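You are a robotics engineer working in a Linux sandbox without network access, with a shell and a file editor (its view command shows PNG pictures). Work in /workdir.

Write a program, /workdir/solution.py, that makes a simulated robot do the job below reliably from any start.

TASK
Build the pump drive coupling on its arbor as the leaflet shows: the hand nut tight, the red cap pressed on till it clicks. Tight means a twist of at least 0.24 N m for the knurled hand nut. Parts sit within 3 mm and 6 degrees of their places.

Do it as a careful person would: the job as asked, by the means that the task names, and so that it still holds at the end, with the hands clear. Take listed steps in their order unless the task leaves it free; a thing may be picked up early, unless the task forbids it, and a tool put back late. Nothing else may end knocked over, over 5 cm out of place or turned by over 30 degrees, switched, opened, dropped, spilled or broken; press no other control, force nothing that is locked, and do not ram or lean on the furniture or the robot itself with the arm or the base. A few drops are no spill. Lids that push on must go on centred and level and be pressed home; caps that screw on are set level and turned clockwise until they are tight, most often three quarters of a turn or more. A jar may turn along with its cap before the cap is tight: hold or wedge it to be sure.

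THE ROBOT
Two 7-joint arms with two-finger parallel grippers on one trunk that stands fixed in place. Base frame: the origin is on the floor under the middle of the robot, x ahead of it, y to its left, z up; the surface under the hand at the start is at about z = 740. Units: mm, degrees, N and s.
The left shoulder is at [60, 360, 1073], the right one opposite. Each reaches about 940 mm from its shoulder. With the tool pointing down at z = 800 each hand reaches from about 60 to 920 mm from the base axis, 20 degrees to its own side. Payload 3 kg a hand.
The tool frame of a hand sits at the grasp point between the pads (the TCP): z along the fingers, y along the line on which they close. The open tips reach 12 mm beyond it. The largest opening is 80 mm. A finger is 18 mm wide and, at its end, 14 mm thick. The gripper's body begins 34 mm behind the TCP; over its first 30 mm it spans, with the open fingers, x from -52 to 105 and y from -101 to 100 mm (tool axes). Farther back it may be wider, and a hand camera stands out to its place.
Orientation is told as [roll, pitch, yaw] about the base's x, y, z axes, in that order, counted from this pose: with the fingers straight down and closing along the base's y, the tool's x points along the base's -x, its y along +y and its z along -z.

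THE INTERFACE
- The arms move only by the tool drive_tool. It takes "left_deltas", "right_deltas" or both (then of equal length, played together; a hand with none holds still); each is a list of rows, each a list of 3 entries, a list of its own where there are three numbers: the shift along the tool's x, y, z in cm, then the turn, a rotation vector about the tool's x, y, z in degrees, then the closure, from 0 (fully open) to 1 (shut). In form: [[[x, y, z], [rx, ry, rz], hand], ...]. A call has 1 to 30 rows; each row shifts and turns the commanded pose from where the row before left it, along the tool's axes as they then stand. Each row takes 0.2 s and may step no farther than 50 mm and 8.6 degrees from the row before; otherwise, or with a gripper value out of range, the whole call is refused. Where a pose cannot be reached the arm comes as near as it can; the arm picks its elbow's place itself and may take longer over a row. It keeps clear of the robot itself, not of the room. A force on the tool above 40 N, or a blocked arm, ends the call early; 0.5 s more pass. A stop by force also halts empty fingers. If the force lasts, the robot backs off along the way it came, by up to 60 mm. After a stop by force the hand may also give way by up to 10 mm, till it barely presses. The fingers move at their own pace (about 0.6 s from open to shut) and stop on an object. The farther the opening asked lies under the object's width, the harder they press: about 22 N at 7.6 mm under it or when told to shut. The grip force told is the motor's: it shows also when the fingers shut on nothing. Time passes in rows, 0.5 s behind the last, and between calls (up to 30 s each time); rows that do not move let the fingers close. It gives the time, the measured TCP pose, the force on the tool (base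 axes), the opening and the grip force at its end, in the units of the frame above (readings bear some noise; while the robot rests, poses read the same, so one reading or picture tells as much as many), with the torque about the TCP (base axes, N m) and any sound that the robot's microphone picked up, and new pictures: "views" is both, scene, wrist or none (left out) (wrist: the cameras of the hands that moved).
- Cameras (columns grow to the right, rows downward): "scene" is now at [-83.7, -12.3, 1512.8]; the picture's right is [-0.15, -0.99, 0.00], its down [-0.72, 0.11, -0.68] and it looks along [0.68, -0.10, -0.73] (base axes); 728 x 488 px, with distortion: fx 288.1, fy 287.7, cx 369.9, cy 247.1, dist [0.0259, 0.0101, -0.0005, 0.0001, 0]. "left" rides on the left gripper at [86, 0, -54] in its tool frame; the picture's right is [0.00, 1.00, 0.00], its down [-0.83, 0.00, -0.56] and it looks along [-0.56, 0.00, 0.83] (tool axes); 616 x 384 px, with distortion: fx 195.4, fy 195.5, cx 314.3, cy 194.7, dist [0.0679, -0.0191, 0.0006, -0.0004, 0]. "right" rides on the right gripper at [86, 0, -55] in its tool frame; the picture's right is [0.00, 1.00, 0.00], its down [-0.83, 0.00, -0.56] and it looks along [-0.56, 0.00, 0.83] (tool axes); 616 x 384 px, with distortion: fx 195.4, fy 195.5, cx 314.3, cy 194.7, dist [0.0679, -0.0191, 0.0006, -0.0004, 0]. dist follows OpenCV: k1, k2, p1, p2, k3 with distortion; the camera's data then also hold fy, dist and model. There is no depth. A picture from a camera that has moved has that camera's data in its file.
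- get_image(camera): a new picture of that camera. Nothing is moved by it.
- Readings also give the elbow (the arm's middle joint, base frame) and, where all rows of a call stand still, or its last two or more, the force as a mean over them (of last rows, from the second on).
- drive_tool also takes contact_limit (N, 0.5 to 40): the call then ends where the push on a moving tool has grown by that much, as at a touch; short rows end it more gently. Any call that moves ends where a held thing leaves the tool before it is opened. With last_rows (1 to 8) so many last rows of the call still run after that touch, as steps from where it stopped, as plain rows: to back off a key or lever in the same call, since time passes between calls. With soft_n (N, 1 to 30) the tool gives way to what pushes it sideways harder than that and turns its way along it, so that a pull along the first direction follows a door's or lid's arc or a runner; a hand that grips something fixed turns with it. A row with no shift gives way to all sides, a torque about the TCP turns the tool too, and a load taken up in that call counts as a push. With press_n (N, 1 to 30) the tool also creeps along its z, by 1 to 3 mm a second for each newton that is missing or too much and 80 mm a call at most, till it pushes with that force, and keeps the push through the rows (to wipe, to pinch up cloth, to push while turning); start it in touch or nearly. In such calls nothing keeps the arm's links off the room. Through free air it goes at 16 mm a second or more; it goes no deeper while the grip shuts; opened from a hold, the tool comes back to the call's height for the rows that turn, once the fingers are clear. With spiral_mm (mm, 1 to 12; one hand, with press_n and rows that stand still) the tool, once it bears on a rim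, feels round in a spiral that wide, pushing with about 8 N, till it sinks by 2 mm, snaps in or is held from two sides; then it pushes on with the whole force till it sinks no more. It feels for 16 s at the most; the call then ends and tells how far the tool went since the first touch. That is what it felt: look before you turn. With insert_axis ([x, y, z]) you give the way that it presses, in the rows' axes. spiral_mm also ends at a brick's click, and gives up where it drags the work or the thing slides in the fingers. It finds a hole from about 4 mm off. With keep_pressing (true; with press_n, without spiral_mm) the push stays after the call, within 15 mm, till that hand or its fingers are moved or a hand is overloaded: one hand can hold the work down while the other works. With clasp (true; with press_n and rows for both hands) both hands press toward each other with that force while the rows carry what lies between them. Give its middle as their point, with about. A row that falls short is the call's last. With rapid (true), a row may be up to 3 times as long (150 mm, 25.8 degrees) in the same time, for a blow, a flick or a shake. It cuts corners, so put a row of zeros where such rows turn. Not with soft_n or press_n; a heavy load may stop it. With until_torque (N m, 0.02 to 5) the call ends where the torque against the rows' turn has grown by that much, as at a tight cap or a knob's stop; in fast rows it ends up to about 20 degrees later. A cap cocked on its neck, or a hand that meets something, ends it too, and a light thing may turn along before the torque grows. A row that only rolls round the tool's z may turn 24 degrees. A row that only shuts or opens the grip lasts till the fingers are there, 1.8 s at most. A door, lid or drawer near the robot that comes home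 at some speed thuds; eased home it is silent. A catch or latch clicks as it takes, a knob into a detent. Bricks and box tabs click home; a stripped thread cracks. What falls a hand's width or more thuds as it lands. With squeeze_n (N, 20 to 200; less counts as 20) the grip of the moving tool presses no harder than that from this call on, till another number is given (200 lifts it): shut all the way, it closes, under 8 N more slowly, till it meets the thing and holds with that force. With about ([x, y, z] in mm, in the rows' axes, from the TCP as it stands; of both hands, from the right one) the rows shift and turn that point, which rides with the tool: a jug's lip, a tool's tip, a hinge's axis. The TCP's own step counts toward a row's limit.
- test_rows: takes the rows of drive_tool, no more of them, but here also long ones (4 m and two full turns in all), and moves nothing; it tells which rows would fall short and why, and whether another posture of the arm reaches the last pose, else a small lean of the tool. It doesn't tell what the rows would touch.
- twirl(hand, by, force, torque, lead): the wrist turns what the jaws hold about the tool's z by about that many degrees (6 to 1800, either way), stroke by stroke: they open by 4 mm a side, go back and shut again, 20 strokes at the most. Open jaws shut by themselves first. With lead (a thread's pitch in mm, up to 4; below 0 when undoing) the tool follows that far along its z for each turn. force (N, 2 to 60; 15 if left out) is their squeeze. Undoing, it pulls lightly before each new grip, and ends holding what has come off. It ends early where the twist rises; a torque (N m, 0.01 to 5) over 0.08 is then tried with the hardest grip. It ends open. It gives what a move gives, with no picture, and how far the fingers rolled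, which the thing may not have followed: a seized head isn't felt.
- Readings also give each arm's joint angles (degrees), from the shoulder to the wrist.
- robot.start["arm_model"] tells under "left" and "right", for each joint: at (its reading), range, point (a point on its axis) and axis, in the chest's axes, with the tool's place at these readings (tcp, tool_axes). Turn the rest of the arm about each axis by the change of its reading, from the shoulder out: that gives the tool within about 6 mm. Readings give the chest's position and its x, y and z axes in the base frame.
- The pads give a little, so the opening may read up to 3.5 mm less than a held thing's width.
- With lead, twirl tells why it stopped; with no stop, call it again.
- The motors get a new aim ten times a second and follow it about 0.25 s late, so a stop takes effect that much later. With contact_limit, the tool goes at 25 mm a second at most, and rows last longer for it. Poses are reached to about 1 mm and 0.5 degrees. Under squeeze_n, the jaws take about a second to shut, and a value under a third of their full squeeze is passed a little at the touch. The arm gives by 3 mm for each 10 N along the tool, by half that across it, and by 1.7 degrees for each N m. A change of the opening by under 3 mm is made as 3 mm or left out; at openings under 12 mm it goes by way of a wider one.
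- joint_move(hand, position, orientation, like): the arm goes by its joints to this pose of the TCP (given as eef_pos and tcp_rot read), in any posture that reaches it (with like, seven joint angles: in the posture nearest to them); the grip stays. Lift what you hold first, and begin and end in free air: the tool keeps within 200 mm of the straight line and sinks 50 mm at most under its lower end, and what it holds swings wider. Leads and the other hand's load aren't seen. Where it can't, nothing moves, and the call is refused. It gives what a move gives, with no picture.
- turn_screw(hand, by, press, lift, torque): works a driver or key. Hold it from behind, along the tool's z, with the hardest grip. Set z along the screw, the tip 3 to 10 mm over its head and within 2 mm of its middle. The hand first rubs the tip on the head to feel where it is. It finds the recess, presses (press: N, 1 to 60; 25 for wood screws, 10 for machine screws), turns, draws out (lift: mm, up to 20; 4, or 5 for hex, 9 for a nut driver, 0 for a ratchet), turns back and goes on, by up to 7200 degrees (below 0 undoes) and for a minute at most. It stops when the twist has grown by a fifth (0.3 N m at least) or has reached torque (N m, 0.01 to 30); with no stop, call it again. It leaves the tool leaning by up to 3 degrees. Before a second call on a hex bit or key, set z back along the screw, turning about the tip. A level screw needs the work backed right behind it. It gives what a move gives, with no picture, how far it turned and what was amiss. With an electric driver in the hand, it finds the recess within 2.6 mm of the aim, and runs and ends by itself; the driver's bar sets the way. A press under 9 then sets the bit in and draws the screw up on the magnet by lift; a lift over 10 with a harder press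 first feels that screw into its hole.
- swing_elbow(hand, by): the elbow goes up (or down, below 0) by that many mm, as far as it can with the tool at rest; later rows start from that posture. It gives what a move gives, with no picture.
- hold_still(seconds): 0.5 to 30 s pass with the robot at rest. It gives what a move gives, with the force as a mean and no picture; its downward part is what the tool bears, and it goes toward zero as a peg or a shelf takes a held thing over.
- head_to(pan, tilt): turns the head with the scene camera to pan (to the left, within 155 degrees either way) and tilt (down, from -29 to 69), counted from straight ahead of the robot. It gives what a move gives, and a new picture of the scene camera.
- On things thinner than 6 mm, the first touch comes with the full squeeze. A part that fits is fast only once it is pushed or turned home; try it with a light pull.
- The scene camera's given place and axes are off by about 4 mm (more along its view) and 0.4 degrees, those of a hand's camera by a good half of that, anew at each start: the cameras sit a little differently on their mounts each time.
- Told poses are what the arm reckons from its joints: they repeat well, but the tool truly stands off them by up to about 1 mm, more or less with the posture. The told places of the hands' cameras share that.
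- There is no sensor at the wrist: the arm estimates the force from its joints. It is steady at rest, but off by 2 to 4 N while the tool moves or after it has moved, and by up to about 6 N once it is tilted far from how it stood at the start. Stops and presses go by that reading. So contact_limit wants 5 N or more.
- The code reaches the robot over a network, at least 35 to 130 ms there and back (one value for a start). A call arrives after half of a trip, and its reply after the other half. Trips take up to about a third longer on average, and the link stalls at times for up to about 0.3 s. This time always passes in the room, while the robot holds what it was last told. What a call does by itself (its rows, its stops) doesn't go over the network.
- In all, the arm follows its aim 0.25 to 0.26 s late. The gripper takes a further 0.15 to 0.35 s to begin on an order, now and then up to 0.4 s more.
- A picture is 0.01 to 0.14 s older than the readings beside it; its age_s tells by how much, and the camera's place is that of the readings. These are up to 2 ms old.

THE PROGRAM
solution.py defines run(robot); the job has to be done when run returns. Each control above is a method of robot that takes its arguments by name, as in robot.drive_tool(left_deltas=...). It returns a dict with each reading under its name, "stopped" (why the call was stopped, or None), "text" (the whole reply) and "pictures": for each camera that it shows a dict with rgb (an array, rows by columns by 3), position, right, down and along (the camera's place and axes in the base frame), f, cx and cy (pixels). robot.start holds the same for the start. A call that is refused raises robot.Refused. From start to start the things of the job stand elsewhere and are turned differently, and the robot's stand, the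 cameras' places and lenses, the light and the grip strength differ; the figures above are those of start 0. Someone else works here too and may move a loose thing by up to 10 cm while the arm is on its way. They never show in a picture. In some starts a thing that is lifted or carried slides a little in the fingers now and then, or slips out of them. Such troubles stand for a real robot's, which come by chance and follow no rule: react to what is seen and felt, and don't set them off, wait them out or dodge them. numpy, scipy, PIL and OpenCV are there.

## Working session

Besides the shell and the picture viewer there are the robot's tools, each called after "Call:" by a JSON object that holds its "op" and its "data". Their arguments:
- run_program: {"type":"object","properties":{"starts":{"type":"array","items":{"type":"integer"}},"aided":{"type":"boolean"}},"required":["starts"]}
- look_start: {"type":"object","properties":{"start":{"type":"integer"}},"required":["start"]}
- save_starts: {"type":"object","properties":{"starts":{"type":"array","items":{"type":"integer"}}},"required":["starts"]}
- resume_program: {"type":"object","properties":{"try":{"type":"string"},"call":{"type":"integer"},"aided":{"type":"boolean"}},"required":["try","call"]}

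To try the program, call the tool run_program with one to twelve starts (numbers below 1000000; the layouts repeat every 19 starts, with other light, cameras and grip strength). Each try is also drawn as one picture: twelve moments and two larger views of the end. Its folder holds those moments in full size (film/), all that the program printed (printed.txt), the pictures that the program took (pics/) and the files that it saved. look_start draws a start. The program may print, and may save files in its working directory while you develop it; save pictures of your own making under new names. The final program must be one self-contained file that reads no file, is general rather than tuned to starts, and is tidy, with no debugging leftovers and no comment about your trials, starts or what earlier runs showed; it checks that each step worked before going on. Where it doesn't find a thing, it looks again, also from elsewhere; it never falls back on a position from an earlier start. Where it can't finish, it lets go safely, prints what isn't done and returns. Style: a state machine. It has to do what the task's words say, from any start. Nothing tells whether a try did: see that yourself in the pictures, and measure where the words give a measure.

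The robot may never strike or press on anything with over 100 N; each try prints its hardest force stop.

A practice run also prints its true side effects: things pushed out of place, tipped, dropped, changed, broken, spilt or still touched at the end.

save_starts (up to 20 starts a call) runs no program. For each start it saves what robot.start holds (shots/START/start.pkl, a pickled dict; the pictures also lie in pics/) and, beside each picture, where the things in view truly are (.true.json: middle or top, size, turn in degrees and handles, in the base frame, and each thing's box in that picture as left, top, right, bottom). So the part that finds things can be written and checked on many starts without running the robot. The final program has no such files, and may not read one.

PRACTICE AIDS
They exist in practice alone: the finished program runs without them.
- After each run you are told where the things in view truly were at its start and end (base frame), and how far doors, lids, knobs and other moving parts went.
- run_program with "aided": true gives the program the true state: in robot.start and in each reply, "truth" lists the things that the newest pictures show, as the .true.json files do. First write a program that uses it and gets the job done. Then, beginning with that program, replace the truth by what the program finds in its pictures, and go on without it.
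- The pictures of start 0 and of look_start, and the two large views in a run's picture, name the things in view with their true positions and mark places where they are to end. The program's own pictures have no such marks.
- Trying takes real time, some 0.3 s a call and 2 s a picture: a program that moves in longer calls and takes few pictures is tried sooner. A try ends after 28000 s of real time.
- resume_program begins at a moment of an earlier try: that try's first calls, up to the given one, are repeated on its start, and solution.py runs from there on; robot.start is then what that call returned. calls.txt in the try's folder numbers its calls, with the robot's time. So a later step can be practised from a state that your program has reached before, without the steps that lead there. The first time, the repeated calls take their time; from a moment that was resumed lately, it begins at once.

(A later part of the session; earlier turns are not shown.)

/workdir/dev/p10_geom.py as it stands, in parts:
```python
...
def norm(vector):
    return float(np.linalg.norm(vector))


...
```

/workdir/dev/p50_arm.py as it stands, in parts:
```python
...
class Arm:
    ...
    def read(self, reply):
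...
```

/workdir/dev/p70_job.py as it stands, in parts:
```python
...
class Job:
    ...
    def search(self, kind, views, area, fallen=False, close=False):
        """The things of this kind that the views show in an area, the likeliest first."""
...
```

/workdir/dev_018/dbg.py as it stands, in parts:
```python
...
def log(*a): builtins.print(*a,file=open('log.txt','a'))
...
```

```bash
cd /workdir; cat > /tmp/pt.py <<'E'
import glob,re,os,collections
import numpy as np
S=collections.defaultdict(list)
for d in sorted(glob.glob('/workdir/runs/04[1-9]*')+glob.glob('/workdir/runs/05*')):
    if not os.path.exists(d+'/log.txt'): continue
    L=open(d+'/log.txt').read()
    for m in re.finditer(r'STATE carry pin [\d.]+\n(.*?)(?=STATE (choose|carry))',L,re.S):
        b=m.group(1); p=re.search(r'put (\S+) (\S+) ',b)
        if not p: continue
        ih=re.findall(r'inhand \[(.*?)\] \S+ (\S+) (\d+) err \[(.*?)\] tilt (\d+)',b)
        if not ih: continue
        t=int(round(float(p.group(2))/15)*15)
        S[t].append((os.path.basename(d),[(np.array(i[0].split(),float),float(i[1]),np.array(i[3].split(),float)) for i in ih],len(re.findall('spiral',b))))
for t in sorted(S):
    R=S[t]; e=np.array([np.linalg.norm(r[1][0][2][:2]) for r in R])
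    print('TILT',t,len(R),'first xy err med/90/max',np.round(np.percentile(e,[50,90,100]),1),'needed spiral',sum(r[2]>0 for r in R),'second align',sum(len(r[1])>1 for r in R))
    for r in R:
        if len(r[1])>1 or abs(t)>=30 or np.linalg.norm(r[1][0][0])>4: print('    ',r[0],r[2],' | '.join(f"{a} {s} e{x}" for a,s,x in r[1]))
E
python3 /tmp/pt.py; cat dev/p60_plan.py
```

```text
TILT -45 10 first xy err med/90/max [1.6 4.3 4.8] needed spiral 2 second align 0
     046_start136 0 [ 1.73  1.67 -2.06] 0.92 e[ 1.6 -0.2  0.9]
     046_start136 1 [0.86 0.67 0.23] 0.78 e[0.6 1.8 0.4]
     047_start139 0 [-0.9   0.81 -1.85] 0.81 e[-2.5 -0.2  0.2]
     047_start139 0 [ 0.47  0.21 -0.66] 0.81 e[-0.1  0.1 -0.9]
     047_start143 0 [0.63 0.7  0.64] 0.79 e[0.4 0.9 1. ]
     047_start144 0 [-1.06  0.19  0.25] 0.82 e[-0.7 -0.9 -1. ]
     049_start155 1 [3.63 0.59 0.24] 0.72 e[ 0.3 -4.8  1.2]
     050_start162 0 [ 5.    0.63 -4.62] 0.72 e[-1.8  3.8 -0.1]
     052_start181 0 [1.14 0.17 0.03] 0.7 e[ 0.5  0.9 -0.8]
     059_start179 0 [-0.29  1.37 -1.06] 0.9 e[0.6 1.4 1. ]
TILT 0 13 first xy err med/90/max [1.2 1.9 2.4] needed spiral 2 second align 0
TILT 15 301 first xy err med/90/max [1.1 2.5 5.9] needed spiral 38 second align 1
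     041_start91 1 [ 4.58  0.72 -2.26] 0.8 e[ 2.9  2.6 -2.5]
     042_start91 1 [ 4.49 -0.15 -2.19] 0.79 e[ 1.8  3.  -2.5]
     043_start105 2 [0.02 0.18 3.03] 0.74 e[0.5 0.1 2.6] | [ 5.43  0.02 -6.2 ] 0.6 e[ 4.5  3.1 -4. ]
     044_start116 0 [ 5.49  0.22 -3.11] 0.73 e[ 3.5 -1.8 -4. ]
     044_start120 1 [ 4.49 -1.11 -2.25] 0.78 e[-1.   3.4 -2.7]
     044_start126 0 [  0.52   0.56 -19.92] 0.81 e[-0.9 -0.1 -0.3]
     044_start126 0 [  1.41  -0.46 -21.45] 0.62 e[-1.1 -0.3 -1.2]
     047_start139 0 [ 4.45 -0.64 -2.83] 0.65 e[ 2.6 -1.8 -3. ]
     047_start148 0 [ 4.72 -0.58 -1.2 ] 0.74 e[ 0.7 -3.  -1.5]
     052_start177 0 [ 4.97  0.11 -1.05] 0.8 e[ 3.  -1.2 -1.3]
     052_start179 0 [  0.82   0.11 -20.9 ] 0.91 e[ 0.1 -0.1 -0.1]
     052_start179 0 [ -0.02   0.61 -19.05] 0.75 e[0.6 0.5 0.3]
     052_start179 1 [  1.23   0.66 -22.77] 0.75 e[-1.   0.7 -2.6]
     052_start180 0 [  0.44   0.03 -18.6 ] 0.72 e[ 0.8  0.9 -0.8]
     052_start183 1 [ 4.42 -0.59 -2.09] 0.71 e[ 2.2  2.2 -3. ]
     059_start176 0 [ 4.03  0.45 -3.15] 0.74 e[ 3.1 -1.3 -1.9]
     059_start177 0 [ 5.13 -0.03 -1.13] 0.73 e[ 3.5 -1.5 -1.1]
     059_start179 1 [  4.77   0.53 -23.72] 0.64 e[-2.6 -1.6 -3.3]
TILT 30 10 first xy err med/90/max [1.2 2.8 2.9] needed spiral 2 second align 0
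     041_start95 0 [ 1.    1.51 -0.7 ] 0.72 e[-2.7  1.  -1.9]
     043_start103 1 [ 1.06  0.13 -1.26] 0.75 e[-0.5 -0.1 -1.6]
     043_start104 0 [ 0.5   0.55 -1.64] 0.96 e[ 1.4 -2.4 -1.7]
     043_start114 1 [ 0.7  -1.21 -0.08] 0.52 e[ 0.5  0.8 -0.7]
     044_start123 0 [ 1.45 -0.76  1.45] 0.61 e[-0.7  1.2  0.2]
     044_start124 0 [ 0.16  0.14 -0.43] 0.9 e[-0.5  0.2 -0.8]
     047_start142 0 [ 0.88 -1.   -0.57] 0.86 e[ 0.6  1.1 -1.6]
     049_start141 0 [ 0.11  0.18 -1.49] 0.89 e[ 0.1 -0.6 -1.8]
     050_start161 0 [ 0.02 -1.01  0.4 ] 0.75 e[ 2.  -0.8 -0.5]
     052_start180 0 [ 1.26 -0.47 -0.6 ] 0.83 e[-0.8  0.8 -1.4]
TILT 45 5 first xy err med/90/max [1.2 4.1 5.9] needed spiral 1 second align 1
     043_start108 0 [-1.88 -0.65 -2.95] 0.91 e[-0.5  0.  -3.2]
     047_start146 0 [ 1.12 -0.47 -2.61] 0.81 e[ 0.2  0.8 -3.6]
     050_start146 0 [-2.14 -0.01  2.74] 0.79 e[ 1.4 -0.1  2.6]
     052_start184 0 [ 4.91  0.39 -2.98] 0.72 e[ 0.3  1.2 -2.9]
     059_start184 1 [-1.57  0.46  3.64] 0.77 e[5.3 2.6 3.4] | [ -4.8    1.87 -20.58] 0.55 e[ 10.5   3.3 -17.7]
# ---------------------------------------------------------------- planning

TRAVEL = 930.0
HAND = np.vstack([solid.skin(8) for solid in (
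    Solid((23, 102), -60, -34), Solid((27, 102), -80, -60), Solid((32, 102), -105, -80),
    Solid((13.5, 14), -88, -48, (-38.5, 0)), Solid((15, 22), -75, -34, (90, 0)),
    Solid((25, 8), -80, -68, (55, 0)))] + [Solid(55, -280, -105).skin(20)])
WRIST = Solid(58, -130, 130).skin(25)
EYE = np.array([86.0, 0.0, -54.0])
ELBOW_ROOM = 80.0
DETOUR = 40.0


class Thing(Body):
    """Something that was found on the bench or put on the arbor.

    studied: it needs no closer look; suspect: it did not go on as it was, so it has to be set down and looked at.
    """

    def __init__(self, kind, pose, support=1.0, margin=2.0, studied=False, suspect=False):
        super().__init__(kind.solids, pose, margin)
        self.kind, self.support, self.studied, self.suspect = kind, support, studied, suspect

    @property
    def lean(self):
        return lean_of(self.pose)

    @property
    def centre(self):
        return self.kind.middle(self.pose)

    def askew(self):
        """The small turn, in radians, by which it is off standing or lying level."""
        x, y, z = self.pose.R[:, 2]
        return np.array([y, -x, 0]) * z / np.hypot(x, y) if abs(z) < 0.707 else np.array([-y, x, 0]) * np.sign(z)


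def finger_depth(tilt):
    """How far the fingers reach below the TCP."""
    return 12 * np.cos(np.radians(tilt)) + 9 * abs(np.sin(np.radians(tilt)))


@functools.lru_cache(maxsize=None)
def finger_points(widths):
    return np.vstack([solid.skin(7) for width in widths for solid in fingers(width)])


def room_at(arm, aim, widths, bodies):
    """The room that the hand and wrist have at this aim, with the fingers at these openings."""
    pose, wrist = aim.pose, arm.wrist(aim)
    points = np.vstack([pose.out(HAND), wrist.out(WRIST)])
    return min(points[:, 2].min() - BENCH - 4,
               clearance(np.vstack([points, pose.out(finger_points(widths))]), bodies))


def room_above(arm, aim, widths, bodies):
    """The least room on the straight way down to this aim."""
    room = room_at(arm, aim, widths, bodies)
    for rise in (30, 70, 120):
        if room > 0 and aim.p[2] + rise < TRAVEL + 20:
            room = min(room, room_at(arm, aim.raised(rise), widths, bodies))
    return room


def crowding(room):
    return np.inf if room <= 0 else 30 / (room + 1.5) - 30 / 21.5


def route(arm, start, end, bodies):
    """Aims that lead from start to end past the tall bodies; where needed, the hand draws back or levels to turn."""
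    def gates(aim):
        inward = np.r_[420, 200 * arm.side, aim.p[2]] - aim.p
        drawn = [(0, aim)] + [(pull, aim.shifted(min(pull, norm(way)) * way / (norm(way) + 1e-6)))
                              for pull in (70, 150, 280) for way in (inward, inward * [1, 0, 0])]
        return drawn + [(pull + 40, Aim(gate.p, gate.yaw)) for pull, gate in drawn[:5:2] if abs(aim.tilt) > 20]

    def leg_is_clear(a, b):
        count = int(max(norm(b.p - a.p) / 30, abs(b.yaw - a.yaw) / 15, abs(b.tilt - a.tilt) / 15)) + 1
        steps = [a.toward(b, k / count) for k in range(1, count + (b not in (start, end)))]
        return all(arm.strain(aim) < np.inf and arm.kink(aim) < most_kink and room_at(arm, aim, (80,), bodies) > 0
                   for aim in steps)

    for most_kink in (max(arm.kink(start), arm.kink(end)) + 10, np.inf):
        firsts = [(pull, gate) for pull, gate in gates(start) if not pull or leg_is_clear(start, gate)]
        lasts = [(pull, gate) for pull, gate in gates(end) if not pull or leg_is_clear(end, gate)]
        pairs = sorted(itertools.product(firsts, lasts), key=lambda pair: pair[0][0] + pair[1][0])
        for (early, first), (late, last) in pairs:
            if leg_is_clear(first, last):
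                return [first] * (early > 0) + [last] * (late > 0) + [end]
    return None


def centred(held, kind):
    """A part's pose in the tool's frame, square between the pads as they set it, and foot first if it flips."""
    axis = held.R[:, 2]
    square = turn(np.degrees(np.cross(axis, axis * [1, 0, 1]))) @ held.R
    held = Pose(kind.middle(held) * [1, 0, 1] - kind.height / 2 * square[:, 2], square)
    return kind.reversed(held) if kind.flips and axis[2] > 0 else held


class Grasp:
    """A way to take a part: the arm, the hand's yaw and tilt, and how much wider than the part the jaws open.

    tip: how high above the part's underside the fingers end; along: how far from the middle of a lying part.
    aside: how far the part is off the middle of the jaws, which then draw it in; back: how far the hand stands back.
    skew: how far the jaws are turned from square to a lying part.
    A skew hold, or one by the fingers' very corners, is makeshift: it only serves to fetch the part into the open.
    """

    def __init__(self, arm, part, yaw, tilt, tip, along=0.0, back=0.0, skew=0.0, spare=0.0, aside=0.0):
        self.arm, self.part, self.yaw, self.tilt = arm, part, yaw, tilt
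        self.tip, self.along, self.back, self.skew, self.aside = tip, along, back, skew, aside
        self.opening = np.abs(flat(skew)) @ [part.kind.grip, part.kind.height, 0] + spare
        self.makeshift = bool(skew) or back > 5

    @property
    def aim(self):
        part, axis, (cosine, sine, _) = self.part, self.part.pose.R[:, 2], flat(self.tilt)
        yaw = self.yaw + self.skew + (wrap(heading(axis) - self.yaw, 180) if part.lean == 90 else 0)
        rise = self.tip + finger_depth(self.tilt) - part.kind.depth(part.lean)
        behind = np.sign(sine) * max(0.0, 12 * abs(sine) - 9 * cosine) + self.back
        x, y, z = rise * UP + behind * flat(yaw) + self.aside * flat(yaw + 90)
        a, b, _ = part.askew()
        return Aim(part.centre + self.along * axis + [x + b * z, y - a * z, z + a * y - b * x],
                   yaw, self.tilt + np.degrees(flat(yaw + 90) @ [a, b, 0]))

    def hold(self, hand):
        """The part's pose in the tool's frame once the jaws have shut on it there."""
        part = self.part
        return centred(hand.inverse() * spun(part.kind, part.pose, self.skew), part.kind)

    def holds(self, width):
        """Tells whether jaws that stand so wide can have the part between them."""
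        sizes = (self.part.kind.grip, self.part.kind.height)[:1 + bool(self.skew)]
        return min(sizes) - 5 < width < norm(sizes) + 3

    def room(self, bodies):
        shut = self.part.kind.grip
        widths = (shut, (shut + self.opening) / 2, self.opening) if self.aside or self.skew else (shut, self.opening)
        return room_above(self.arm, self.aim, widths, bodies)


def grasps(arms, part, fine):
    """The grasps of a part that are in reach, each with its cost; fine adds those for tight and far corners."""
    kind = part.kind
    if part.lean == 90:
        yaws = wrap(heading(part.pose.R[:, 2])) + np.array([-360, -180, 0, 180, 360])
        holds = [(10 * abs(share), dict(along=share * kind.height)) for share in (0, -0.2, 0.2, -0.35, 0.35)]
        holds += fine * [(abs(wrap(skew, 90)) / 3 + 2 * back, dict(skew=skew, back=back))
                         for skew in range(-75, 91, 15) if skew for back in (0, 5)]
        holds = [(cost + 10 * k, dict(hold, tip=tip)) for cost, hold in holds
                 for k, tip in enumerate((1.5, 0.6 * kind.radius))]
    else:
        yaws = range(-270, 271, 5 if fine else 10)
        floor = BENCH + 0.5 - part.centre[2] + kind.height / 2
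        tips = (2, 4) if part.lean else kind.tips
        holds = [(7 * k + 2 * back, dict(tip=tip, back=back)) for k, tip in enumerate(tips) if tip > floor
                 for back in (0, 4, 7.5, 10)[:1 + 3 * fine] if back < max(5, kind.height - tip - 3)]
    tilts = (-22, -8, 8, 22, 38, 45, 49, 53) if fine else (-15, 0, 15, 30, 45, 52)
    jaws = [(0, 22, 0), (4, 12, 0)] + fine * [(10, 8, 0), (12, 32, -11), (12, 32, 11), (16, 57, -24), (16, 57, 24)]
    for tilt, arm, yaw, (hold_cost, hold) in itertools.product(tilts, arms, yaws, holds):
        snug = Grasp(arm, part, yaw, tilt, **hold)
        aim = snug.aim
        slant = abs(part.pose.R[:, 2] @ flat(aim.yaw - snug.skew + 90)) * kind.radius
        cost = hold_cost + 0.16 * abs(tilt) + 7 * (tilt < 0) + 4 * (tilt > 50) + slant ** 2 + arm.strain(aim)
        on_pads = snug.back <= 5 or 30 < tilt < 50
        if cost < np.inf and slant < 6 and on_pads and arm.strain(aim.at_height(TRAVEL)) < np.inf:
            for jaw_cost, spare, aside in jaws:
                if snug.opening + spare <= 80:
                    yield cost + jaw_cost, Grasp(arm, part, yaw, tilt, spare=spare, aside=aside, **hold)


class Put:
    """A way to set a held part on a place: the hand's yaw, how far above the place it lets go, and the part's lean."""

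    def __init__(self, place, yaw, drop=0.0, lean=0.0):
        self.place, self.yaw, self.drop, self.lean = place, yaw, drop, lean

    def aim(self, held, rise=0.0):
        """The aim at which the part's foot is so far above its place."""
        tilt = np.degrees(np.arctan2(held.R[0, 2], -held.R[2, 2]))
        tilt -= np.sign(tilt) * self.lean
        return Aim(self.place.p + rise * UP - attitude(self.yaw, tilt) @ held.p, self.yaw, tilt)


def put_room(arm, kind, held, put, bodies):
    return room_above(arm, put.aim(held, put.drop), (kind.grip + 10,), bodies)


def ranked_puts(arm, kind, held, places, bodies):
    """Yields the ways to set a held part on one of its places, with their costs. Far places are filled first."""
    def options():
        for place in places:
            level = Put(place, 0.0).aim(held).pose * held
            first = (place.yaw - level.yaw) % kind.period if kind.period else 0
            for yaw in np.arange(first - 270, 271, kind.period or 15):
                cost = 0.2 * (max(other.p[0] for other in places) - place.p[0]) + arm.strain(Put(place, yaw).aim(held))
                for drop in np.unique(np.round(kind.fall * np.array([0, 0.5, 1]))):
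                    yield cost + 0.25 * drop, Put(place, yaw, drop)

    def blindness(put):
        hover = put.aim(held, kind.hover).pose
        watched = np.vstack([(hover * held).out(kind.inner), put.place.out(kind.inner * [1, 1, 0] + kind.height * UP)])
        near = [body for body in bodies if body.distance(put.place.p[None])[0] < 40]
        return 12 * hidden(watched, hover.out(EYE), near, 2.0).mean()

    if abs(Put(places[0], 0.0).aim(held).tilt) < 58:
        yield from cheapest_first(options(), lambda put: crowding(put_room(arm, kind, held, put, bodies)), blindness)


def bench_put(grasp, held, spot, yaw):
    """The way to set a held part on the bench so that it settles a quarter turn nearer upright, or else as it lay."""
    kind, lean = grasp.part.kind, grasp.part.lean
    tipping = np.degrees(np.arctan2(kind.radius, kind.height / 2))
    nearer = lean - 90 + np.array([0, 0.3, 0.55]) * (tipping if lean == 90 else 90 - tipping)
    for angle in [lean] if grasp.skew else [*nearer[nearer >= 0], lean]:
        put = Put(Pose(spot + (kind.depth(angle) - flat(angle)[0] * kind.height / 2) * UP), yaw, lean=angle)
        aim = put.aim(held)
        lowest = min(aim.pose.out(HAND)[:, 2].min() - 4.5, aim.p[2] - finger_depth(aim.tilt) - 1)
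        put.drop = max(0.0, BENCH - lowest)
        if put.drop < 4:
            break
    return put


def ranked_grasps(arms, parts, places, bodies):
    """Yields the grasps of like parts with their costs, which count what it takes to get the part home from there."""
    kind, known = parts[0].kind, {}
    rest = [body for body in bodies if body not in parts]

    def onward(grasp):
        if grasp.makeshift:
            return 2 * DETOUR
        held = grasp.hold(grasp.aim.pose)
        key = grasp.arm, *np.round(held.p), *np.round(held.R[:, 0 if kind.period else 2], 2)
        if key not in known:
            by_bench = DETOUR * (2 if 0 < grasp.part.lean == bench_put(grasp, held, BENCH * UP, 0).lean else 1)
            known[key] = min(next(ranked_puts(grasp.arm, kind, held, places, rest), [np.inf])[0], by_bench)
        return known[key]

    def tightness(grasp):
        return crowding(grasp.room([body for body in bodies if body is not grasp.part]))

    def tier(fine):
        if fine:
            yield DETOUR, None
        options = ((cost + DETOUR * fine + 40 * max(0.0, 0.6 - part.support), grasp)
                   for part in parts for cost, grasp in grasps(arms, part, fine))
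        yield from cheapest_first(options, onward, tightness)

    return (two for two in heapq.merge(tier(False), tier(True), key=lambda two: two[0]) if two[1])
```

```bash
cd /workdir; cat dev/p30_view.py; sed -n 1,230p dev/p40_find.py
```

```text
# ---------------------------------------------------------------- pictures and edge fitting

def ramp(values, zero, one):
    return np.clip((values - zero) / (one - zero), 0, 1)


class View:
    """A hand camera's picture. mount holds the camera's corrections, white the bench's colour in it."""

    def __init__(self, picture, hand, width, mount=np.zeros(6), white=None):
        self.rgb = picture["rgb"].astype(np.float32)
        self.smooth = cv2.GaussianBlur(self.rgb, (0, 0), 0.6)
        axes = np.array([picture["right"], picture["down"], picture["along"]], float).T
        self.told = Pose(picture["position"], Rotation.from_matrix(axes).as_matrix())
        self.focal = np.array([picture["f"], picture.get("fy", picture["f"])])
        self.centre = np.array([picture["cx"], picture["cy"]])
        self.dist = np.array(picture.get("dist", np.zeros(5)), float)
        self.size = np.array(self.rgb.shape[1::-1])
        self.hand = hand
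        self.blockers = [Body(fingers(width + 1) + PALM, hand)]
        self.correct(mount)
        self.white = self.bench_colour() if white is None else white
        self.paints = {}

    def correct(self, mount):
        self.camera = self.told.nudged(mount)
        self.eye = self.camera.p

    def project(self, points, camera=None):
        local = (camera or self.camera).into(points)
        xy = np.clip(local[..., :2] / np.maximum(local[..., 2:], 1.0), -1.75, 1.75)
        x, y = xy[..., 0], xy[..., 1]
        k1, k2, p1, p2, k3 = self.dist
        r2 = x * x + y * y
        gain = 1 + r2 * (k1 + r2 * (k2 + r2 * k3))
        bent = np.stack([x * gain + 2 * p1 * x * y + p2 * (r2 + 2 * x * x),
                         y * gain + p1 * (r2 + 2 * y * y) + 2 * p2 * x * y], -1)
        return np.where(r2[..., None] < 3.0, bent * self.focal + self.centre, -50.0)

    def inside(self, pixels, border=6):
        return ((pixels >= border) & (pixels < self.size - 1 - border)).all(-1)

    def sees(self, points, bodies=()):
        return self.inside(self.project(points)) & ~hidden(points, self.eye, self.blockers + list(bodies), 1.5)

    def sample(self, image, pixels):
        shape = pixels.shape[:-1]
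        flat_pixels = pixels.reshape(-1, 2).astype(np.float32)
        padded = np.vstack([flat_pixels, np.zeros((1024 - len(flat_pixels) % 1024, 2), np.float32)])
        values = cv2.remap(image, padded.reshape(-1, 1024, 2), None, cv2.INTER_LINEAR, borderMode=cv2.BORDER_REPLICATE)
        return values.reshape(-1, *image.shape[2:])[:len(flat_pixels)].reshape(*shape, *image.shape[2:])

    def bench_colour(self):
        spots = grid(np.arange(380, 800, 15), np.arange(-480, 480, 15), BENCH)
        return np.median(self.sample(self.smooth, self.project(spots[self.sees(spots)])), axis=0)

    def slopes(self):
        """The products xx, xy and yy of the picture's gradients."""
        x, y = (cv2.Sobel(np.log(self.smooth + 20), cv2.CV_32F, *order) / 4 for order in ((1, 0), (0, 1)))
        return cv2.GaussianBlur(np.dstack([(x * x).sum(2), (x * y).sum(2), (y * y).sum(2)]), (0, 0), 0.8)

    def paint(self, name):
        """How well each pixel, taken against the bench's colour, passes for this paint."""
        if name not in self.paints:
            red, green, blue = cv2.split(np.log((self.smooth + 4) / (self.white + 4)).astype(np.float32))
            warm, cool = red - green, blue - green
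            tint = cv2.GaussianBlur(cool - warm, (0, 0), 1.0)
            dent = cv2.morphologyEx(green, cv2.MORPH_BLACKHAT, np.ones((27, 27), np.uint8))
            pit = cv2.morphologyEx(red, cv2.MORPH_BLACKHAT, np.ones((11, 11), np.uint8))
            neutral = ramp(np.maximum(np.abs(warm), np.abs(cool)), 0.3, 0.2)
            self.paints = {
                "orange": ramp(warm, 0.3, 0.55) * ramp(cool, -0.15, -0.35),
                "red": ramp(warm, 0.4, 0.7) * ramp(cool, -0.35, -0.2),
                "dark red": ramp(pit, 0.37, 0.57) * cv2.erode(ramp(warm, 0.4, 0.7), np.ones((5, 5))),
                "brass": ramp(cool, -0.12, -0.3) * ramp(warm, 0.5, 0.3),
                "blue": ramp(tint, 0.45, 0.8),
                "grey": ramp(tint, 0.05, 0.12) * ramp(tint, 0.45, 0.35),
                "slate": ramp(tint, 0.12, 0.22) * ramp(tint, 0.55, 0.4) * ramp(green, 0.1, -0.1),
                "black": neutral * np.maximum(ramp(green, -0.5, -0.9), ramp(dent, 0.25, 0.6)),
                "edges": ramp(np.sqrt(cv2.dilate(self.slopes[..., ::2].sum(2), np.ones((13, 13)))), 0.04, 0.12)}
        return self.paints[name]

    def depths(self, bodies):
        """How far each pixel's sight gets past the hand and the bodies; 0 on the picture's border."""
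        coarse = self.size // 4
        pixels = grid(4 * np.arange(coarse[0]) + 1.5, 4 * np.arange(coarse[1]) + 1.5, 0)[:, None, :2].copy()
        lens = np.array([[self.focal[0], 0, self.centre[0]], [0, self.focal[1], self.centre[1]], [0, 0, 1]])
        rays = np.c_[cv2.undistortPoints(pixels, lens, self.dist)[:, 0], np.ones(len(pixels))] @ self.camera.R.T
        ends = self.eye + 1000 * rays / np.linalg.norm(rays, axis=1, keepdims=True)
        depth = 1000 * sight(ends, self.eye, self.blockers + list(bodies), 1.5).reshape(coarse).T
        depth = cv2.resize(depth.astype(np.float32), tuple(self.size), interpolation=cv2.INTER_NEAREST)
        depth[[0, -1]], depth[:, [0, -1]] = 0, 0
        return depth

    def edge_points(self, solids, pose, bodies=(), spacing=3.0):
        """The model's edge points that are in view (model frame), their pixels and their normals."""
        eye = pose.into(self.eye)
        step = max(1.2, spacing * norm(eye) / self.focal[0])
        points, ways = map(np.vstack, zip(*[solid.outline(eye, step) for solid in solids]))
        keep = ~hidden(points, eye, [Body(solids, Pose(np.zeros(3)))], -0.15) & self.sees(pose.out(points), bodies)
        points, ways = points[keep], ways[keep]
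        pixels = self.project(pose.out(points))
        along = self.project(pose.out(points + 0.5 * ways)) - pixels
        along /= np.linalg.norm(along, axis=1, keepdims=True) + 1e-9
        return points, pixels, np.c_[-along[:, 1], along[:, 0]]

    def find_edges(self, pixels, normals, reach):
        """Offset along each normal to the likeliest edge within reach, and that edge's contrast."""
        offsets = np.arange(-np.ceil(reach) - 1, np.ceil(reach) + 1.1, 0.5)
        tangents = np.c_[normals[:, 1], -normals[:, 0]]
        spots = (pixels[:, None, None] + offsets[None, :, None, None] * normals[:, None, None]
                 + np.array([-1.0, 0.0, 1.0])[None, None, :, None] * tangents[:, None, None])
        profile = self.sample(self.smooth, spots).mean(2)
        slope = np.linalg.norm(profile[:, 2:] - profile[:, :-2], axis=-1)
        slope /= 20 + profile.mean((1, 2))[:, None]
        peak = (slope[:, 1:-1] >= slope[:, 2:]) & (slope[:, 1:-1] > slope[:, :-2])
        rank = peak * np.sqrt(slope[:, 1:-1]) * np.exp(-0.7 * (offsets[2:-2] / reach) ** 2)
        best, rows = rank.argmax(1), np.arange(len(pixels))
        before, at, after = slope[rows, best], slope[rows, best + 1], slope[rows, best + 2]
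        fraction = np.clip(0.5 * (after - before) / np.maximum(2 * at - before - after, 1e-6), -0.5, 0.5)
        return offsets[2:-2][best] + 0.5 * fraction, at * peak[rows, best]


class Fit:
    """A fitted pose, the share of the model's edges that the pictures bear out, and their number."""

    def __init__(self, pose, support=0.0, count=0, mount=None):
        self.pose = Pose(pose.p, Rotation.from_matrix(pose.R).as_matrix())
        self.support, self.count, self.mount = support, count, mount

    @property
    def merit(self):
        """What decides between two readings of the same thing."""
        return self.count * (self.support - 0.4)


def fit_model(views, solids, pose, slack, bodies=(), reaches=(5, 3, 2, 1.5, 1.5), frame=None, mount_slack=None):
    """Moves a model till its edges lie on those of the views.

    slack tells how far it may be off along and about its own axes or those of frame (0: not at all).
    With mount_slack, the corrections of the views' camera are fitted as well.
    """
    slack = np.r_[slack, np.zeros(6) if mount_slack is None else mount_slack].astype(float)
    free = np.flatnonzero(slack)
    values = np.zeros(12)
    support, count = 0.0, 0
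    frame = frame or pose

    def moved(trial):
        return frame.nudged(trial[:6]) * frame.inverse() * pose

    def pixels_at(view, points, trial):
        camera = None if mount_slack is None else view.told.nudged(trial[6:])
        return view.project(moved(trial).out(points), camera)

    for reach in reaches:
        slopes, gaps, contrasts = [], [], []
        for view in views:
            if mount_slack is not None:
                view.correct(values[6:])
            points, pixels, normals = view.edge_points(solids, moved(values), bodies)
            if len(points):
                gap, contrast = view.find_edges(pixels, normals, reach)
                slopes.append(np.stack([((pixels_at(view, points, values + 0.05 * np.eye(12)[k]) - pixels)
                                         * normals).sum(1) / 0.05 for k in free], 1))
                gaps.append(gap)
                contrasts.append(contrast)
        if sum(map(len, gaps)) < 8:
            return Fit(pose)
        slope, gap, contrast = np.vstack(slopes), np.concatenate(gaps), np.concatenate(contrasts)
        trust = np.clip((contrast - 0.02) / 0.10, 0, 1)
        change = np.zeros(len(free))
        for width in (reach, 0.6 * reach, 0.4 * reach, 0.3 * reach):
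            weight = trust / (1 + ((gap - slope @ change) / width) ** 2) ** 2
            change = np.linalg.solve((slope.T * weight) @ slope + np.diag(slack[free] ** -2),
                                     (slope.T * weight) @ gap - values[free] / slack[free] ** 2)
        values[free] += change
        support = float(np.mean(ramp(contrast, 0.02, 0.08) * (np.abs(gap - slope @ change) < 0.9)))
        count = len(gap)
    if mount_slack is not None:
        for view in views:
            view.correct(values[6:])
    return Fit(moved(values), support, count, values[6:])


# ---------------------------------------------------------------- finding things

class PaintMap:
    """Tells for points in space how much of a paint the views show there."""

    def __init__(self, views, paint, bodies=()):
        self.views, self.bodies = views, bodies
        self.layers = [np.dstack([view.paint(paint), view.depths(bodies)]).astype(np.float32) for view in views]

    def share(self, points):
        total, weights = np.zeros(len(points)), 0.02
        for view, layer in zip(self.views, self.layers):
            paint, depth = view.sample(layer, view.project(points)).T
            distance = np.linalg.norm(points - view.eye, axis=1)
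            weight = (distance < depth + 4) * (300 / np.maximum(distance, 300)) ** 2
            total, weights = total + weight * paint, weights + weight
        return total / weights

    def cover(self, kind, places, axes):
        """Those of the places at which the kind's shape covers its paint, and how well it does."""
        total = np.zeros(len(places))
        for done, point in enumerate(kind.inner @ axes.T, 1):
            total += self.share(places + point)
            keep = total > 0.3 * done - 0.6 * (done > 2) - 0.2 * (kind.period > 0)
            places, total = places[keep], total[keep]
            if not len(places):
                return places, total
        spill = np.mean([self.share(places + point) for point in kind.outer @ axes.T], axis=0)
        return places, total / len(kind.inner) - 0.7 * spill

    def match(self, kind, pose):
        return np.sqrt(self.share(pose.out(kind.inner)).mean())


class CapMap(PaintMap):
    """The same for the cap, whose dark mouth tells from close by which way round it is."""

    def match(self, kind, pose):
        middle, body, wrong = kind.middle(pose), pose.out(kind.solids[0].skin(2, -1.5)), 0
        for view in self.views:
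            way = view.eye - middle
            if norm(way) < 240 and view.sees(middle[None], self.bodies)[0]:
                facing = -pose.R[:, 2] @ way / norm(way)
                dark = view.sample(view.paint("dark red"), view.project(body)).max() > 0.5
                wrong += facing < 0.05 if dark else facing > 0.45
        return super().match(kind, pose) * 0.65 ** wrong


class NutMap(PaintMap):
    """The same for the nut, whose shoulder stands out of its outline on one side only."""

    def match(self, kind, pose):
        shoulder = kind.solids[1].spot(kind.solids[1].rim(3, -4)[0], 2.0)
        lead = self.share(pose.out(shoulder)).mean() - self.share(pose.out(shoulder + kind.height * UP)).mean()
        return super().match(kind, pose) * min(1.0, 1 + lead)


class RodMap(PaintMap):
    """The same for a bright rod, which mirrors what is round it and shows only by its edges."""

    def __init__(self, views, paint, bodies=()):
        super().__init__(views, paint, bodies)
        self.slopes = []
        for view, layer in zip(views, self.layers):
            strange = np.ones(layer.shape[:2], np.float32)
            for body in bodies:
                if body.half.max() < 200:
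                    columns, rows = np.round(view.edge_points(body.shape, body.pose)[1]).astype(int).T
                    strange[rows, columns] = 0
            self.slopes.append(view.slopes * cv2.erode(strange, np.ones((5, 5)))[..., None])

    def cover(self, kind, places, axes):
        axis, total = kind.height * axes[:, 2], np.zeros((len(places), 2))
        busy = self.share(places + axis / 2) > 0.5
        for view, layer, slopes in zip(self.views, self.layers, self.slopes):
            seen = np.flatnonzero(busy & view.inside(view.project(places + axis / 2)))
            if len(seen):
                total[seen] += self.edges(view, layer, slopes, places[seen], axis, kind.radius)
        return places, total[:, 0] / (total[:, 1] + 0.25)

    @staticmethod
    def edges(view, layer, slopes, feet, axis, radius):
        """How plain the sides and ends of rods are in one view, times that view's weight, and the weight."""
        def plainness(pixels, x, y):
            xx, xy, yy = np.moveaxis(view.sample(slopes, pixels), -1, 0)
            across = np.clip(xx * x * x + 2 * xy * x * y + yy * y * y, 0, xx + yy)
            return ramp(np.sqrt(across) - np.sqrt(xx + yy - across), 0.01, 0.1)

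        ray = feet + axis / 2 - view.eye
        distance, side = np.linalg.norm(ray, axis=1), np.cross(axis, ray)
        weight = np.linalg.norm(side, axis=1) / (distance * norm(axis)) * (250 / np.maximum(distance, 250)) ** 2
        side *= radius / (np.linalg.norm(side, axis=1, keepdims=True) + 1e-9)
        sides = 1.0
        for line in (feet - side, feet + side):
            start, way = view.project(line), view.project(line + axis) - view.project(line)
            pixels = start + np.array([0.15, 0.4, 0.65, 0.9])[:, None, None] * way
            x, y = way.T / (np.linalg.norm(way, axis=1) + 1e-9)
            sides = sides * plainness(pixels, -y, x).mean(0)
            weight = weight * (distance < view.sample(layer, pixels)[..., 1] + 10).mean(0)
        far = np.cross(side, axis / norm(axis)) * np.sign(ray @ axis)[:, None]
        ends = 0.6 * plainness(view.project(feet + axis + far), x, y) + 0.4 * plainness(view.project(feet - far), x, y)
        return np.c_[weight * np.cbrt(sides * (ends + 0.05)), weight]

    def match(self, kind, pose):
        near = pose.p + grid([-2, 0, 2], [-2, 0, 2], 0)
        return float(ramp(self.cover(kind, near, pose.R)[1].max(), 0.2, 0.5))


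def likely_places(paint_map, kind, spots, rests, count):
    """The poses, out of all rests at all spots, that suit the kind best."""
    found = []
    for rest in rests:
        places, scores = paint_map.cover(kind, spots + rest.p, rest.R)
        found += [(scores[k], Pose(places[k], rest.R)) for k in np.argsort(-scores)[:1000] if scores[k] > 0.15]
    best = []
    for _, pose in sorted(found, key=lambda two: -two[0]):
        if all(norm(kind.middle(pose) - kind.middle(other)) > max(10, 0.6 * kind.radius) for other in best):
            best.append(pose)
            if len(best) == count:
                break
    return best


def lean_of(pose):
    """The angle of a thing's axis, to the nearest right angle."""
    return 90 * int(round(np.degrees(np.arccos(np.clip(pose.R[2, 2], -1, 1))) / 90))


def spun(kind, pose, angle):
    """A thing's pose, turned on the bench about the middle of its main solid."""
    pivot = pose.out((kind.solids[0].z0 + kind.solids[0].z1) / 2 * UP)
    return upright(*pivot, angle) * pose.shifted(-pivot)


def fit_at_rest(views, kind, pose, bodies=(), shift=5.0, **options):
    """Fits a thing that can only shift and turn on what it rests on."""
    slack = [shift, shift, 0.3, 0, 0, 6.0 * (kind.period > 0 or lean_of(pose) == 90)]
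    return fit_model(views, kind.solids, pose, slack, bodies, frame=Pose(kind.middle(pose)), **options)


def examine(views, kind, pose, bodies=()):
    """Fits a thing near this pose in the four views that show it best, each by itself."""
    counts = [len(np.unique(view.edge_points(kind.solids[:1 + 9 * (kind.period > 0)], pose, bodies)[1] // 4, axis=0))
              for view in views]
    chosen = [views[k] for k in np.argsort(counts)[::-1][:4] if counts[k] >= max(7, 0.55 * max(counts))]
    if not chosen:
        return Fit(pose)
    if kind.period == 90:
        starts = [spun(kind, pose, yaw).shifted(nearer * flat(heading(chosen[0].eye - pose.p)))
                  for nearer in (0, 12) for yaw in range(-40, 50, 10)]
    elif kind.period:
        starts = [pose * Pose([x, y, 0]) for x in (-8, 0, 8) for y in (-42, -8, 0, 8, 42)]
    if kind.period:
        pose = max((fit_at_rest(chosen[:1], kind, start, bodies) for start in starts), key=lambda fit: fit.support).pose
    fits = [fit_at_rest([view], kind, pose, bodies) for view in chosen]
    weights = np.array([fit.support ** 2 * fit.count + 1e-6 for fit in fits])
    changes = [np.r_[pose.into(fit.pose.p), rotvec(pose.R.T @ fit.pose.R)] for fit in fits]
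    return Fit(pose.nudged(np.average(changes, axis=0, weights=weights)),
               np.average([fit.support for fit in fits], weights=[fit.count + 1 for fit in fits]),
               sum(fit.count for fit in fits))


def fit_propped(views, kind, pose, bodies):
    """Fits a thing near this pose that leans on one of the bodies."""
    floor = kind.middle(pose)[2] - kind.depth(lean_of(pose))

    def grounded(near, axes):
        middle = np.r_[kind.middle(near)[:2], floor + kind.depth(np.degrees(np.arccos(axes[2, 2].clip(-1, 1))))]
        return Pose(middle - kind.height / 2 * axes[:, 2], axes)

    starts = [grounded(pose, turn(angle * flat(bearing)) @ pose.R)
              for bearing in range(0, 360, 60) for angle in (12, 28)]
    fits = [fit_model(views, kind.solids, start, [4, 4, 4, 8, 8, 8], bodies, (7, 5, 4, 3, 2, 1.5),
                      Pose(kind.middle(start))) for start in starts]
    best = max(fits, key=lambda fit: fit.count * (fit.support - 0.2)).pose
    fit = examine(views, kind, grounded(best, best.R), bodies)
    skin = fit.pose.out(kind.solids[0].skin(3))
    touches = any(body.distance(skin).min() < 3 for body in bodies)
    return Fit(fit.pose, 0.9 * fit.support * touches, fit.count)


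def free_spots(area, step, bodies, climb=False):
    """Spots in an area (x0, x1, y0, y1) that the bodies leave free; with climb also those on top of them."""
    spots = grid(np.arange(area[0], area[1], step), np.arange(area[2], area[3], step), BENCH)
    for body, solid in [(body, solid) for body in bodies for solid in body.solids if climb and not lean_of(body.pose)]:
        tops = body.pose.into(spots) * [1, 1, 0] + solid.z1 * UP
        under = solid.distance(tops) <= 0
        spots[under, 2] = np.maximum(spots[under, 2], body.pose.p[2] + solid.z1)
    for body in bodies:
        spots = spots[body.distance(spots + 6 * UP) > 2 + body.margin]
    return spots


def find(views, kind, spots, rests, bodies=(), tries=3, close=False):
    """Fits of this kind, the best first. rests: lists of poses on the origin, one for each lean.

    close: the views are near enough to make out a thing that leans on another.
    """
    paint_map = {PIN: RodMap, NUT: NutMap, CAP: CapMap}.get(kind, PaintMap)(views, kind.paint, bodies)
    poses = [pose for alike in rests for pose in likely_places(paint_map, kind, spots, alike, tries)]
    yaws = range(36, 360, 36) if kind is CAP else [] if kind.flips else [180]
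    poses += [spun(kind, pose, yaw) for pose in poses if lean_of(pose) == 90 for yaw in yaws]
    poses += [pose.shifted(way * pose.R[:, 2]) for pose in poses if lean_of(pose) == 90 and kind is NUT
              for way in (-5, -2.5, 2.5, 5)]
    fits = [examine(views, kind, pose, bodies) for pose in poses]
    if close and max((fit.support for fit in fits), default=1) < 0.7:
        fits.sort(key=lambda fit: -fit.support)
        fits += [fit_propped(views, kind, fit.pose, bodies) for fit in fits[:3]]
        if lean_of(fits[0].pose) == 90:
            fits += [examine(views, kind, spun(kind, fits[0].pose, yaw).shifted(shift), bodies)
                     for yaw in (-12, 0, 12) for shift in grid([-5, 0, 5], [-5, 0, 5], 0)]
    for fit in fits:
        covered = hidden(kind.middle(fit.pose)[None], fit.pose.p + 1000 * UP, bodies, 0)[0]
        fit.support *= 0 if covered else paint_map.match(kind, fit.pose)

    def same(one, other):
        overlap = Body(kind.solids, other).distance(one.out(kind.inner)).min() < 0
        return overlap or lean_of(one) == lean_of(other) and norm(one.p - other.p) < 16

    apart = []
    for fit in sorted(fits, key=lambda fit: -fit.merit):
        if fit.support > 0.2 and not any(same(fit.pose, other.pose) for other in apart):
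            apart.append(fit)
    return sorted(apart, key=lambda fit: -fit.support)


def turned(kind, yaws, lean=0):
    return [kind.resting(lean, yaw) for yaw in yaws]
```

```bash
cd /workdir; sed -n '/^class Kind/,$p' dev/p20_models.py; cat dev/x12.py | head -60; cat dev/lib0.py | head -50; ls -t dev/x*.py | head -3; nproc; du -sh runs; df -h /workdir | tail -1
```

```text
class Kind:
    """What a thing looks like and, for a part, how it is handled.

    period: the turn after which it looks the same (0: round).
    leans: the angles of its axis at which it may come to rest; flips: both its ends are alike.
    grip: the width that the jaws meet; tips: how high above its foot the fingers may end, the best first.
    seat: the height of its foot when it is home; entry: that of the top of what it goes on or into.
    fall: how far it may slide down by itself after the jaws let go.
    """

    def __init__(self, name, paint, solids, period=0, leans=(0,), flips=False, grip=0.0, tips=(), seat=0.0,
                 entry=ARBOR_TIP, fall=0.0):
        self.name, self.paint, self.solids, self.period = name, paint, solids, period
        self.leans, self.flips = leans, flips
        self.grip, self.tips, self.seat, self.fall = grip, tips, seat, fall
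        self.hover = entry - seat + 12
        base = solids[0]
        self.radius = norm(base.half) if not base.round else base.half[0]
        self.height = max(solid.z1 for solid in solids)
        inner = base.skin(min(self.radius / 3, 30), -min(2.0, (base.z1 - base.z0) / 2))
        inner = inner[inner[:, 2] < 45]
        for solid in solids[1:]:
            if solid.z1 >= base.z1 and (solid.hole or solid.z0 >= base.z1):
                inner = inner[solid.distance(inner * [1, 1, 0] + solid.z1 * UP) > 1]
        self.inner = inner[np.random.default_rng(0).permutation(len(inner))[:32]]
        self.outer = base.spot(base.rim(self.radius / 2, 8)[0], 0.0)

    def middle(self, pose):
        return pose.out(self.height / 2 * UP)

    def reversed(self, pose):
        """The same place, taken up end for end."""
        return pose * Pose(self.height * UP, turn([180, 0, 0]))

    def depth(self, lean):
        """How far it reaches below its middle when its axis leans by so much."""
        return np.abs(flat(lean)) @ [self.height / 2, self.radius, 0]

    def resting(self, lean=0.0, yaw=0.0):
        """Its pose at rest on the origin."""
        axes = turn([0, 0, yaw]) @ turn([0, lean, 0])
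        return Pose(self.depth(lean) * UP - self.height / 2 * axes[:, 2], axes)


ARBOR = Kind("arbor", "slate", [Solid((61.9, 79.9), 0, 9.6), Solid(29.8, 9.6, 23.2), Solid((10, 10), 23.2, 46.5),
                                Solid(7.75, 46.5, 88.2), Solid(5.8, 88.2, 126.2)], period=180)
RACK = Kind("pin rack", "grey", [Solid((20, 82), 0, 20)]
            + [Solid(6.5, 0, 20, (0, y), hole=True) for y in (-63, -21, 21, 63)], period=180)
STAND = Kind("washer stand", "grey", [Solid((20, 24), 0, 3), Solid((20, 8), 3, 12)], period=180)
LEAFLET = Kind("leaflet", "grey", [Solid((2, 210), 0, 263, (2, 0), lean=0.53), Solid((95, 210), 0, 3, (98, 0)),
                                   Solid((2, 210), 0, 263, (191, 0), lean=-0.18)], period=360)

DRIVE_HUB = Kind("drive hub", "grey", [Solid(51.85, 0, 11.6), Solid(19.8, 11.6, 25.6, foot=False),
                                       Solid((10.6, 10.6), 0, 25.6, hole=True)]
                 + [Solid(6.5, 0, 11.6, at, hole=True) for at in HOLES],
                 period=90, grip=40, tips=(14,), seat=24, fall=2)
COLLAR = Kind("collar", "brass", [Solid(17.5, 0, 9.8), Solid(8.9, 0, 9.8, hole=True)],
              leans=(0, 90), flips=True, grip=35, tips=(2,), seat=50, fall=34)
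PIN = Kind("pin", "edges", [Solid(5.9, 0, 43)],
           leans=(0, 90), flips=True, grip=12, tips=(15, 28), seat=26, entry=36, fall=2)
BUSH = Kind("bush", "orange", [Solid(11.7, 0, 33), Solid(6.4, 0, 33, hole=True)],
            leans=(0, 90), flips=True, grip=23, tips=(9, 18, 14), seat=36, entry=70, fall=8)
PUMP_HUB = Kind("pump hub", "blue", [Solid(51.8, 0, 11.6), Solid(19.9, 11.6, 31.4, foot=False),
                                     Solid(8.4, 0, 31.4, hole=True)]
                + [Solid(13.5, 0, 11.6, at, hole=True) for at in HOLES],
                period=90, grip=40, tips=(14, 19), seat=60, fall=4)
WASHER = Kind("washer", "black", [Solid(15.8, 0, 3.6), Solid(6.4, 0, 3.6, hole=True)],
              grip=31, tips=(-2, 1.2), seat=92, fall=8)
NUT = Kind("nut", "brass", [Solid(16.9, 4, 15.8), Solid(10.9, 0, 4), Solid(5.95, 0, 15.8, hole=True)],
           leans=(0, 90, 180), grip=35, tips=(4,), seat=106.5, fall=2)
CAP = Kind("cap", "red", [Solid(8.2, 0, 13.3), Solid(5.8, 0, 11, hole=True)],
           leans=(0, 90, 180), grip=16, tips=(2,), seat=116)

ORDER = [DRIVE_HUB, COLLAR] + 4 * [PIN] + 4 * [BUSH] + [PUMP_HUB, WASHER, NUT, CAP]


def fingers(width):
    """The two fingers at this opening, in the tool's frame."""
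    solids = []
    for side in (-1, 1):
        solids.append(Solid((9, 7), -10, 12, (0, side * (width / 2 + 7))))
        solids.append(Solid((11, 12), -40, -10, (0, side * (width / 2 + 15))))
    return solids


PALM = [Solid((23, 102), -126, -34)]



# experiment: the twist on the nut, step by step, against the same steps in free air
def bench(robot,name):
    robot=Spy(robot); r=robot.hold_still(seconds=0.5); r['arm_model']={'left':None,'right':None}; robot.start=r
    a=Arm(robot,name); a.closure=1-49/80
    easy=a.easy_yaw(a.pose.p); a.aim.yaw=easy+wrap(a.aim.yaw-easy)
    def ny():
        robot.get_image(camera=name); T={t['name']:t for t in robot.truth}
        return [T.get(k,{}).get('yaw') for k in ('knurled hand nut','thrust washer')]
    return robot,a,easy,ny
def steps(a,ny,n,per,look=True):
    for k in range(n):
        a.move(Aim(a.aim.p,a.aim.yaw-per),free=False,rest=3)
        print(f"  {a.aim.yaw:7.1f} lag {rotvec(a.pose.R@a.command.R.T)[2]:5.2f} T {a.torque[2]:5.2f} w {a.width:4.1f} f {a.squeeze:4.1f} ",ny() if look else '',file=open('steps.txt','a'))
def run(robot):
    robot,a,easy,ny=bench(robot,ARM)
    p=a.pose.p.copy(); print(p,a.aim.yaw,easy,ny())
    a.move(Aim(p,easy+110),rest=1); a.open_to(0); a.move(Aim(p-0.8*UP,easy-60),free=False); a.open_to(49); print(ny())
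    p=p-0.8*UP
    a.move(Aim(p,easy+60),rest=1); a.open_to(0); print('grip',a.torque[2]); steps(a,ny,75,2); a.open_to(49); print(ny())
import numpy as np, cv2, pickle, time
from scipy.spatial.transform import Rotation as Rot
R0=np.diag([-1.,1,-1])
def rmat(rpy): return Rot.from_euler('xyz',rpy,degrees=True).as_matrix()@R0
class Bot:
    def __init__(s,robot):
        s.r=robot; s.last=robot.start; s.grip={'left':0.,'right':0.}; s.n=0
        s.cmd={h:s.pose(h) for h in ('left','right')}
    def pose(s,h): return np.array(s.last[h+'_eef_pos'],float), rmat(s.last[h+'_tcp_rot'])
    def rows(s,p0,Ra,p1,Rb,g,step=40,astep=8):
        rv=Rot.from_matrix(Ra.T@Rb).as_rotvec(degrees=True)
        n=int(max(1,np.ceil(np.linalg.norm(p1-p0)/step),np.ceil(np.linalg.norm(rv)/astep)))
        out=[];R=Ra
        for i in range(n):
            out.append([list(R.T@(p1-p0)/n/10),list(rv/n),g]); R=R@Rot.from_rotvec(rv/n,degrees=True).as_matrix()
        return out
    def drive(s,h,rows,**k):
        for i in range(0,len(rows),30):
            s.last=s.r.drive_tool(**{h+'_deltas':[[[float(x) for x in a],[float(x) for x in b],float(c)] for a,b,c in rows[i:i+30]]},**k)
            if s.last['stopped']: print('STOP',s.last['stopped'][:230]);break
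        return s.last
    def go(s,h,p,rpy,g=None,step=40,**k):
        if g is not None: s.grip[h]=g
        p0,Ra=s.cmd[h]; p=np.array(p,float); Rb=rpy if np.shape(rpy)==(3,3) else rmat(rpy)
        r=s.drive(h,s.rows(p0,Ra,p,Rb,s.grip[h],step)+[[[0,0,0],[0,0,0],s.grip[h]]]*k.pop('rest',0),**k)
        if not r['stopped']: s.cmd[h]=(p,Rb)
        elif 'on the row' in r['stopped']:
            d=p-p0; t=(s.pose(h)[0]-p0)@d/(d@d); s.cmd[h]=(p0+t*d,Rb)
        else: s.cmd[h]=s.pose(h)
        return r
    def hand(s,h,g,**k):
        s.grip[h]=g; return s.drive(h,[[[0,0,0],[0,0,0],g]],**k)
    def err(s,h):
        p,R=s.pose(h); return (p-s.cmd[h][0]).round(1).tolist(),Rot.from_matrix(R@s.cmd[h][1].T).as_rotvec(degrees=True).round(1).tolist()
    def show(s,h,tag=''):
        L=s.last; print(tag,'t',L['time_s'],L[h+'_eef_pos'],L[h+'_tcp_rot'],'F',L[h+'_ft_force'],'T',L[h+'_ft_torque'],'w',L[h+'_width'],L[h+'_finger_force'])
    def snap(s,h,tag):
        r=s.r.get_image(camera=h); pic=r['pictures'][h]
        pickle.dump(dict(pic=pic,last={k:v for k,v in s.last.items() if k!='pictures'},reply={k:v for k,v in r.items() if k!='pictures'}),open(f'{tag}.pkl','wb'))
        return pic

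def tool(yaw,tilt):
    return Rot.from_euler('z',yaw,degrees=True).as_matrix()@Rot.from_euler('y',tilt,degrees=True).as_matrix()@R0
dev/xcur.py
dev/x14.py
dev/x13.py
2
23G	runs
/dev/vda        252G   25G   57G  30% /
```

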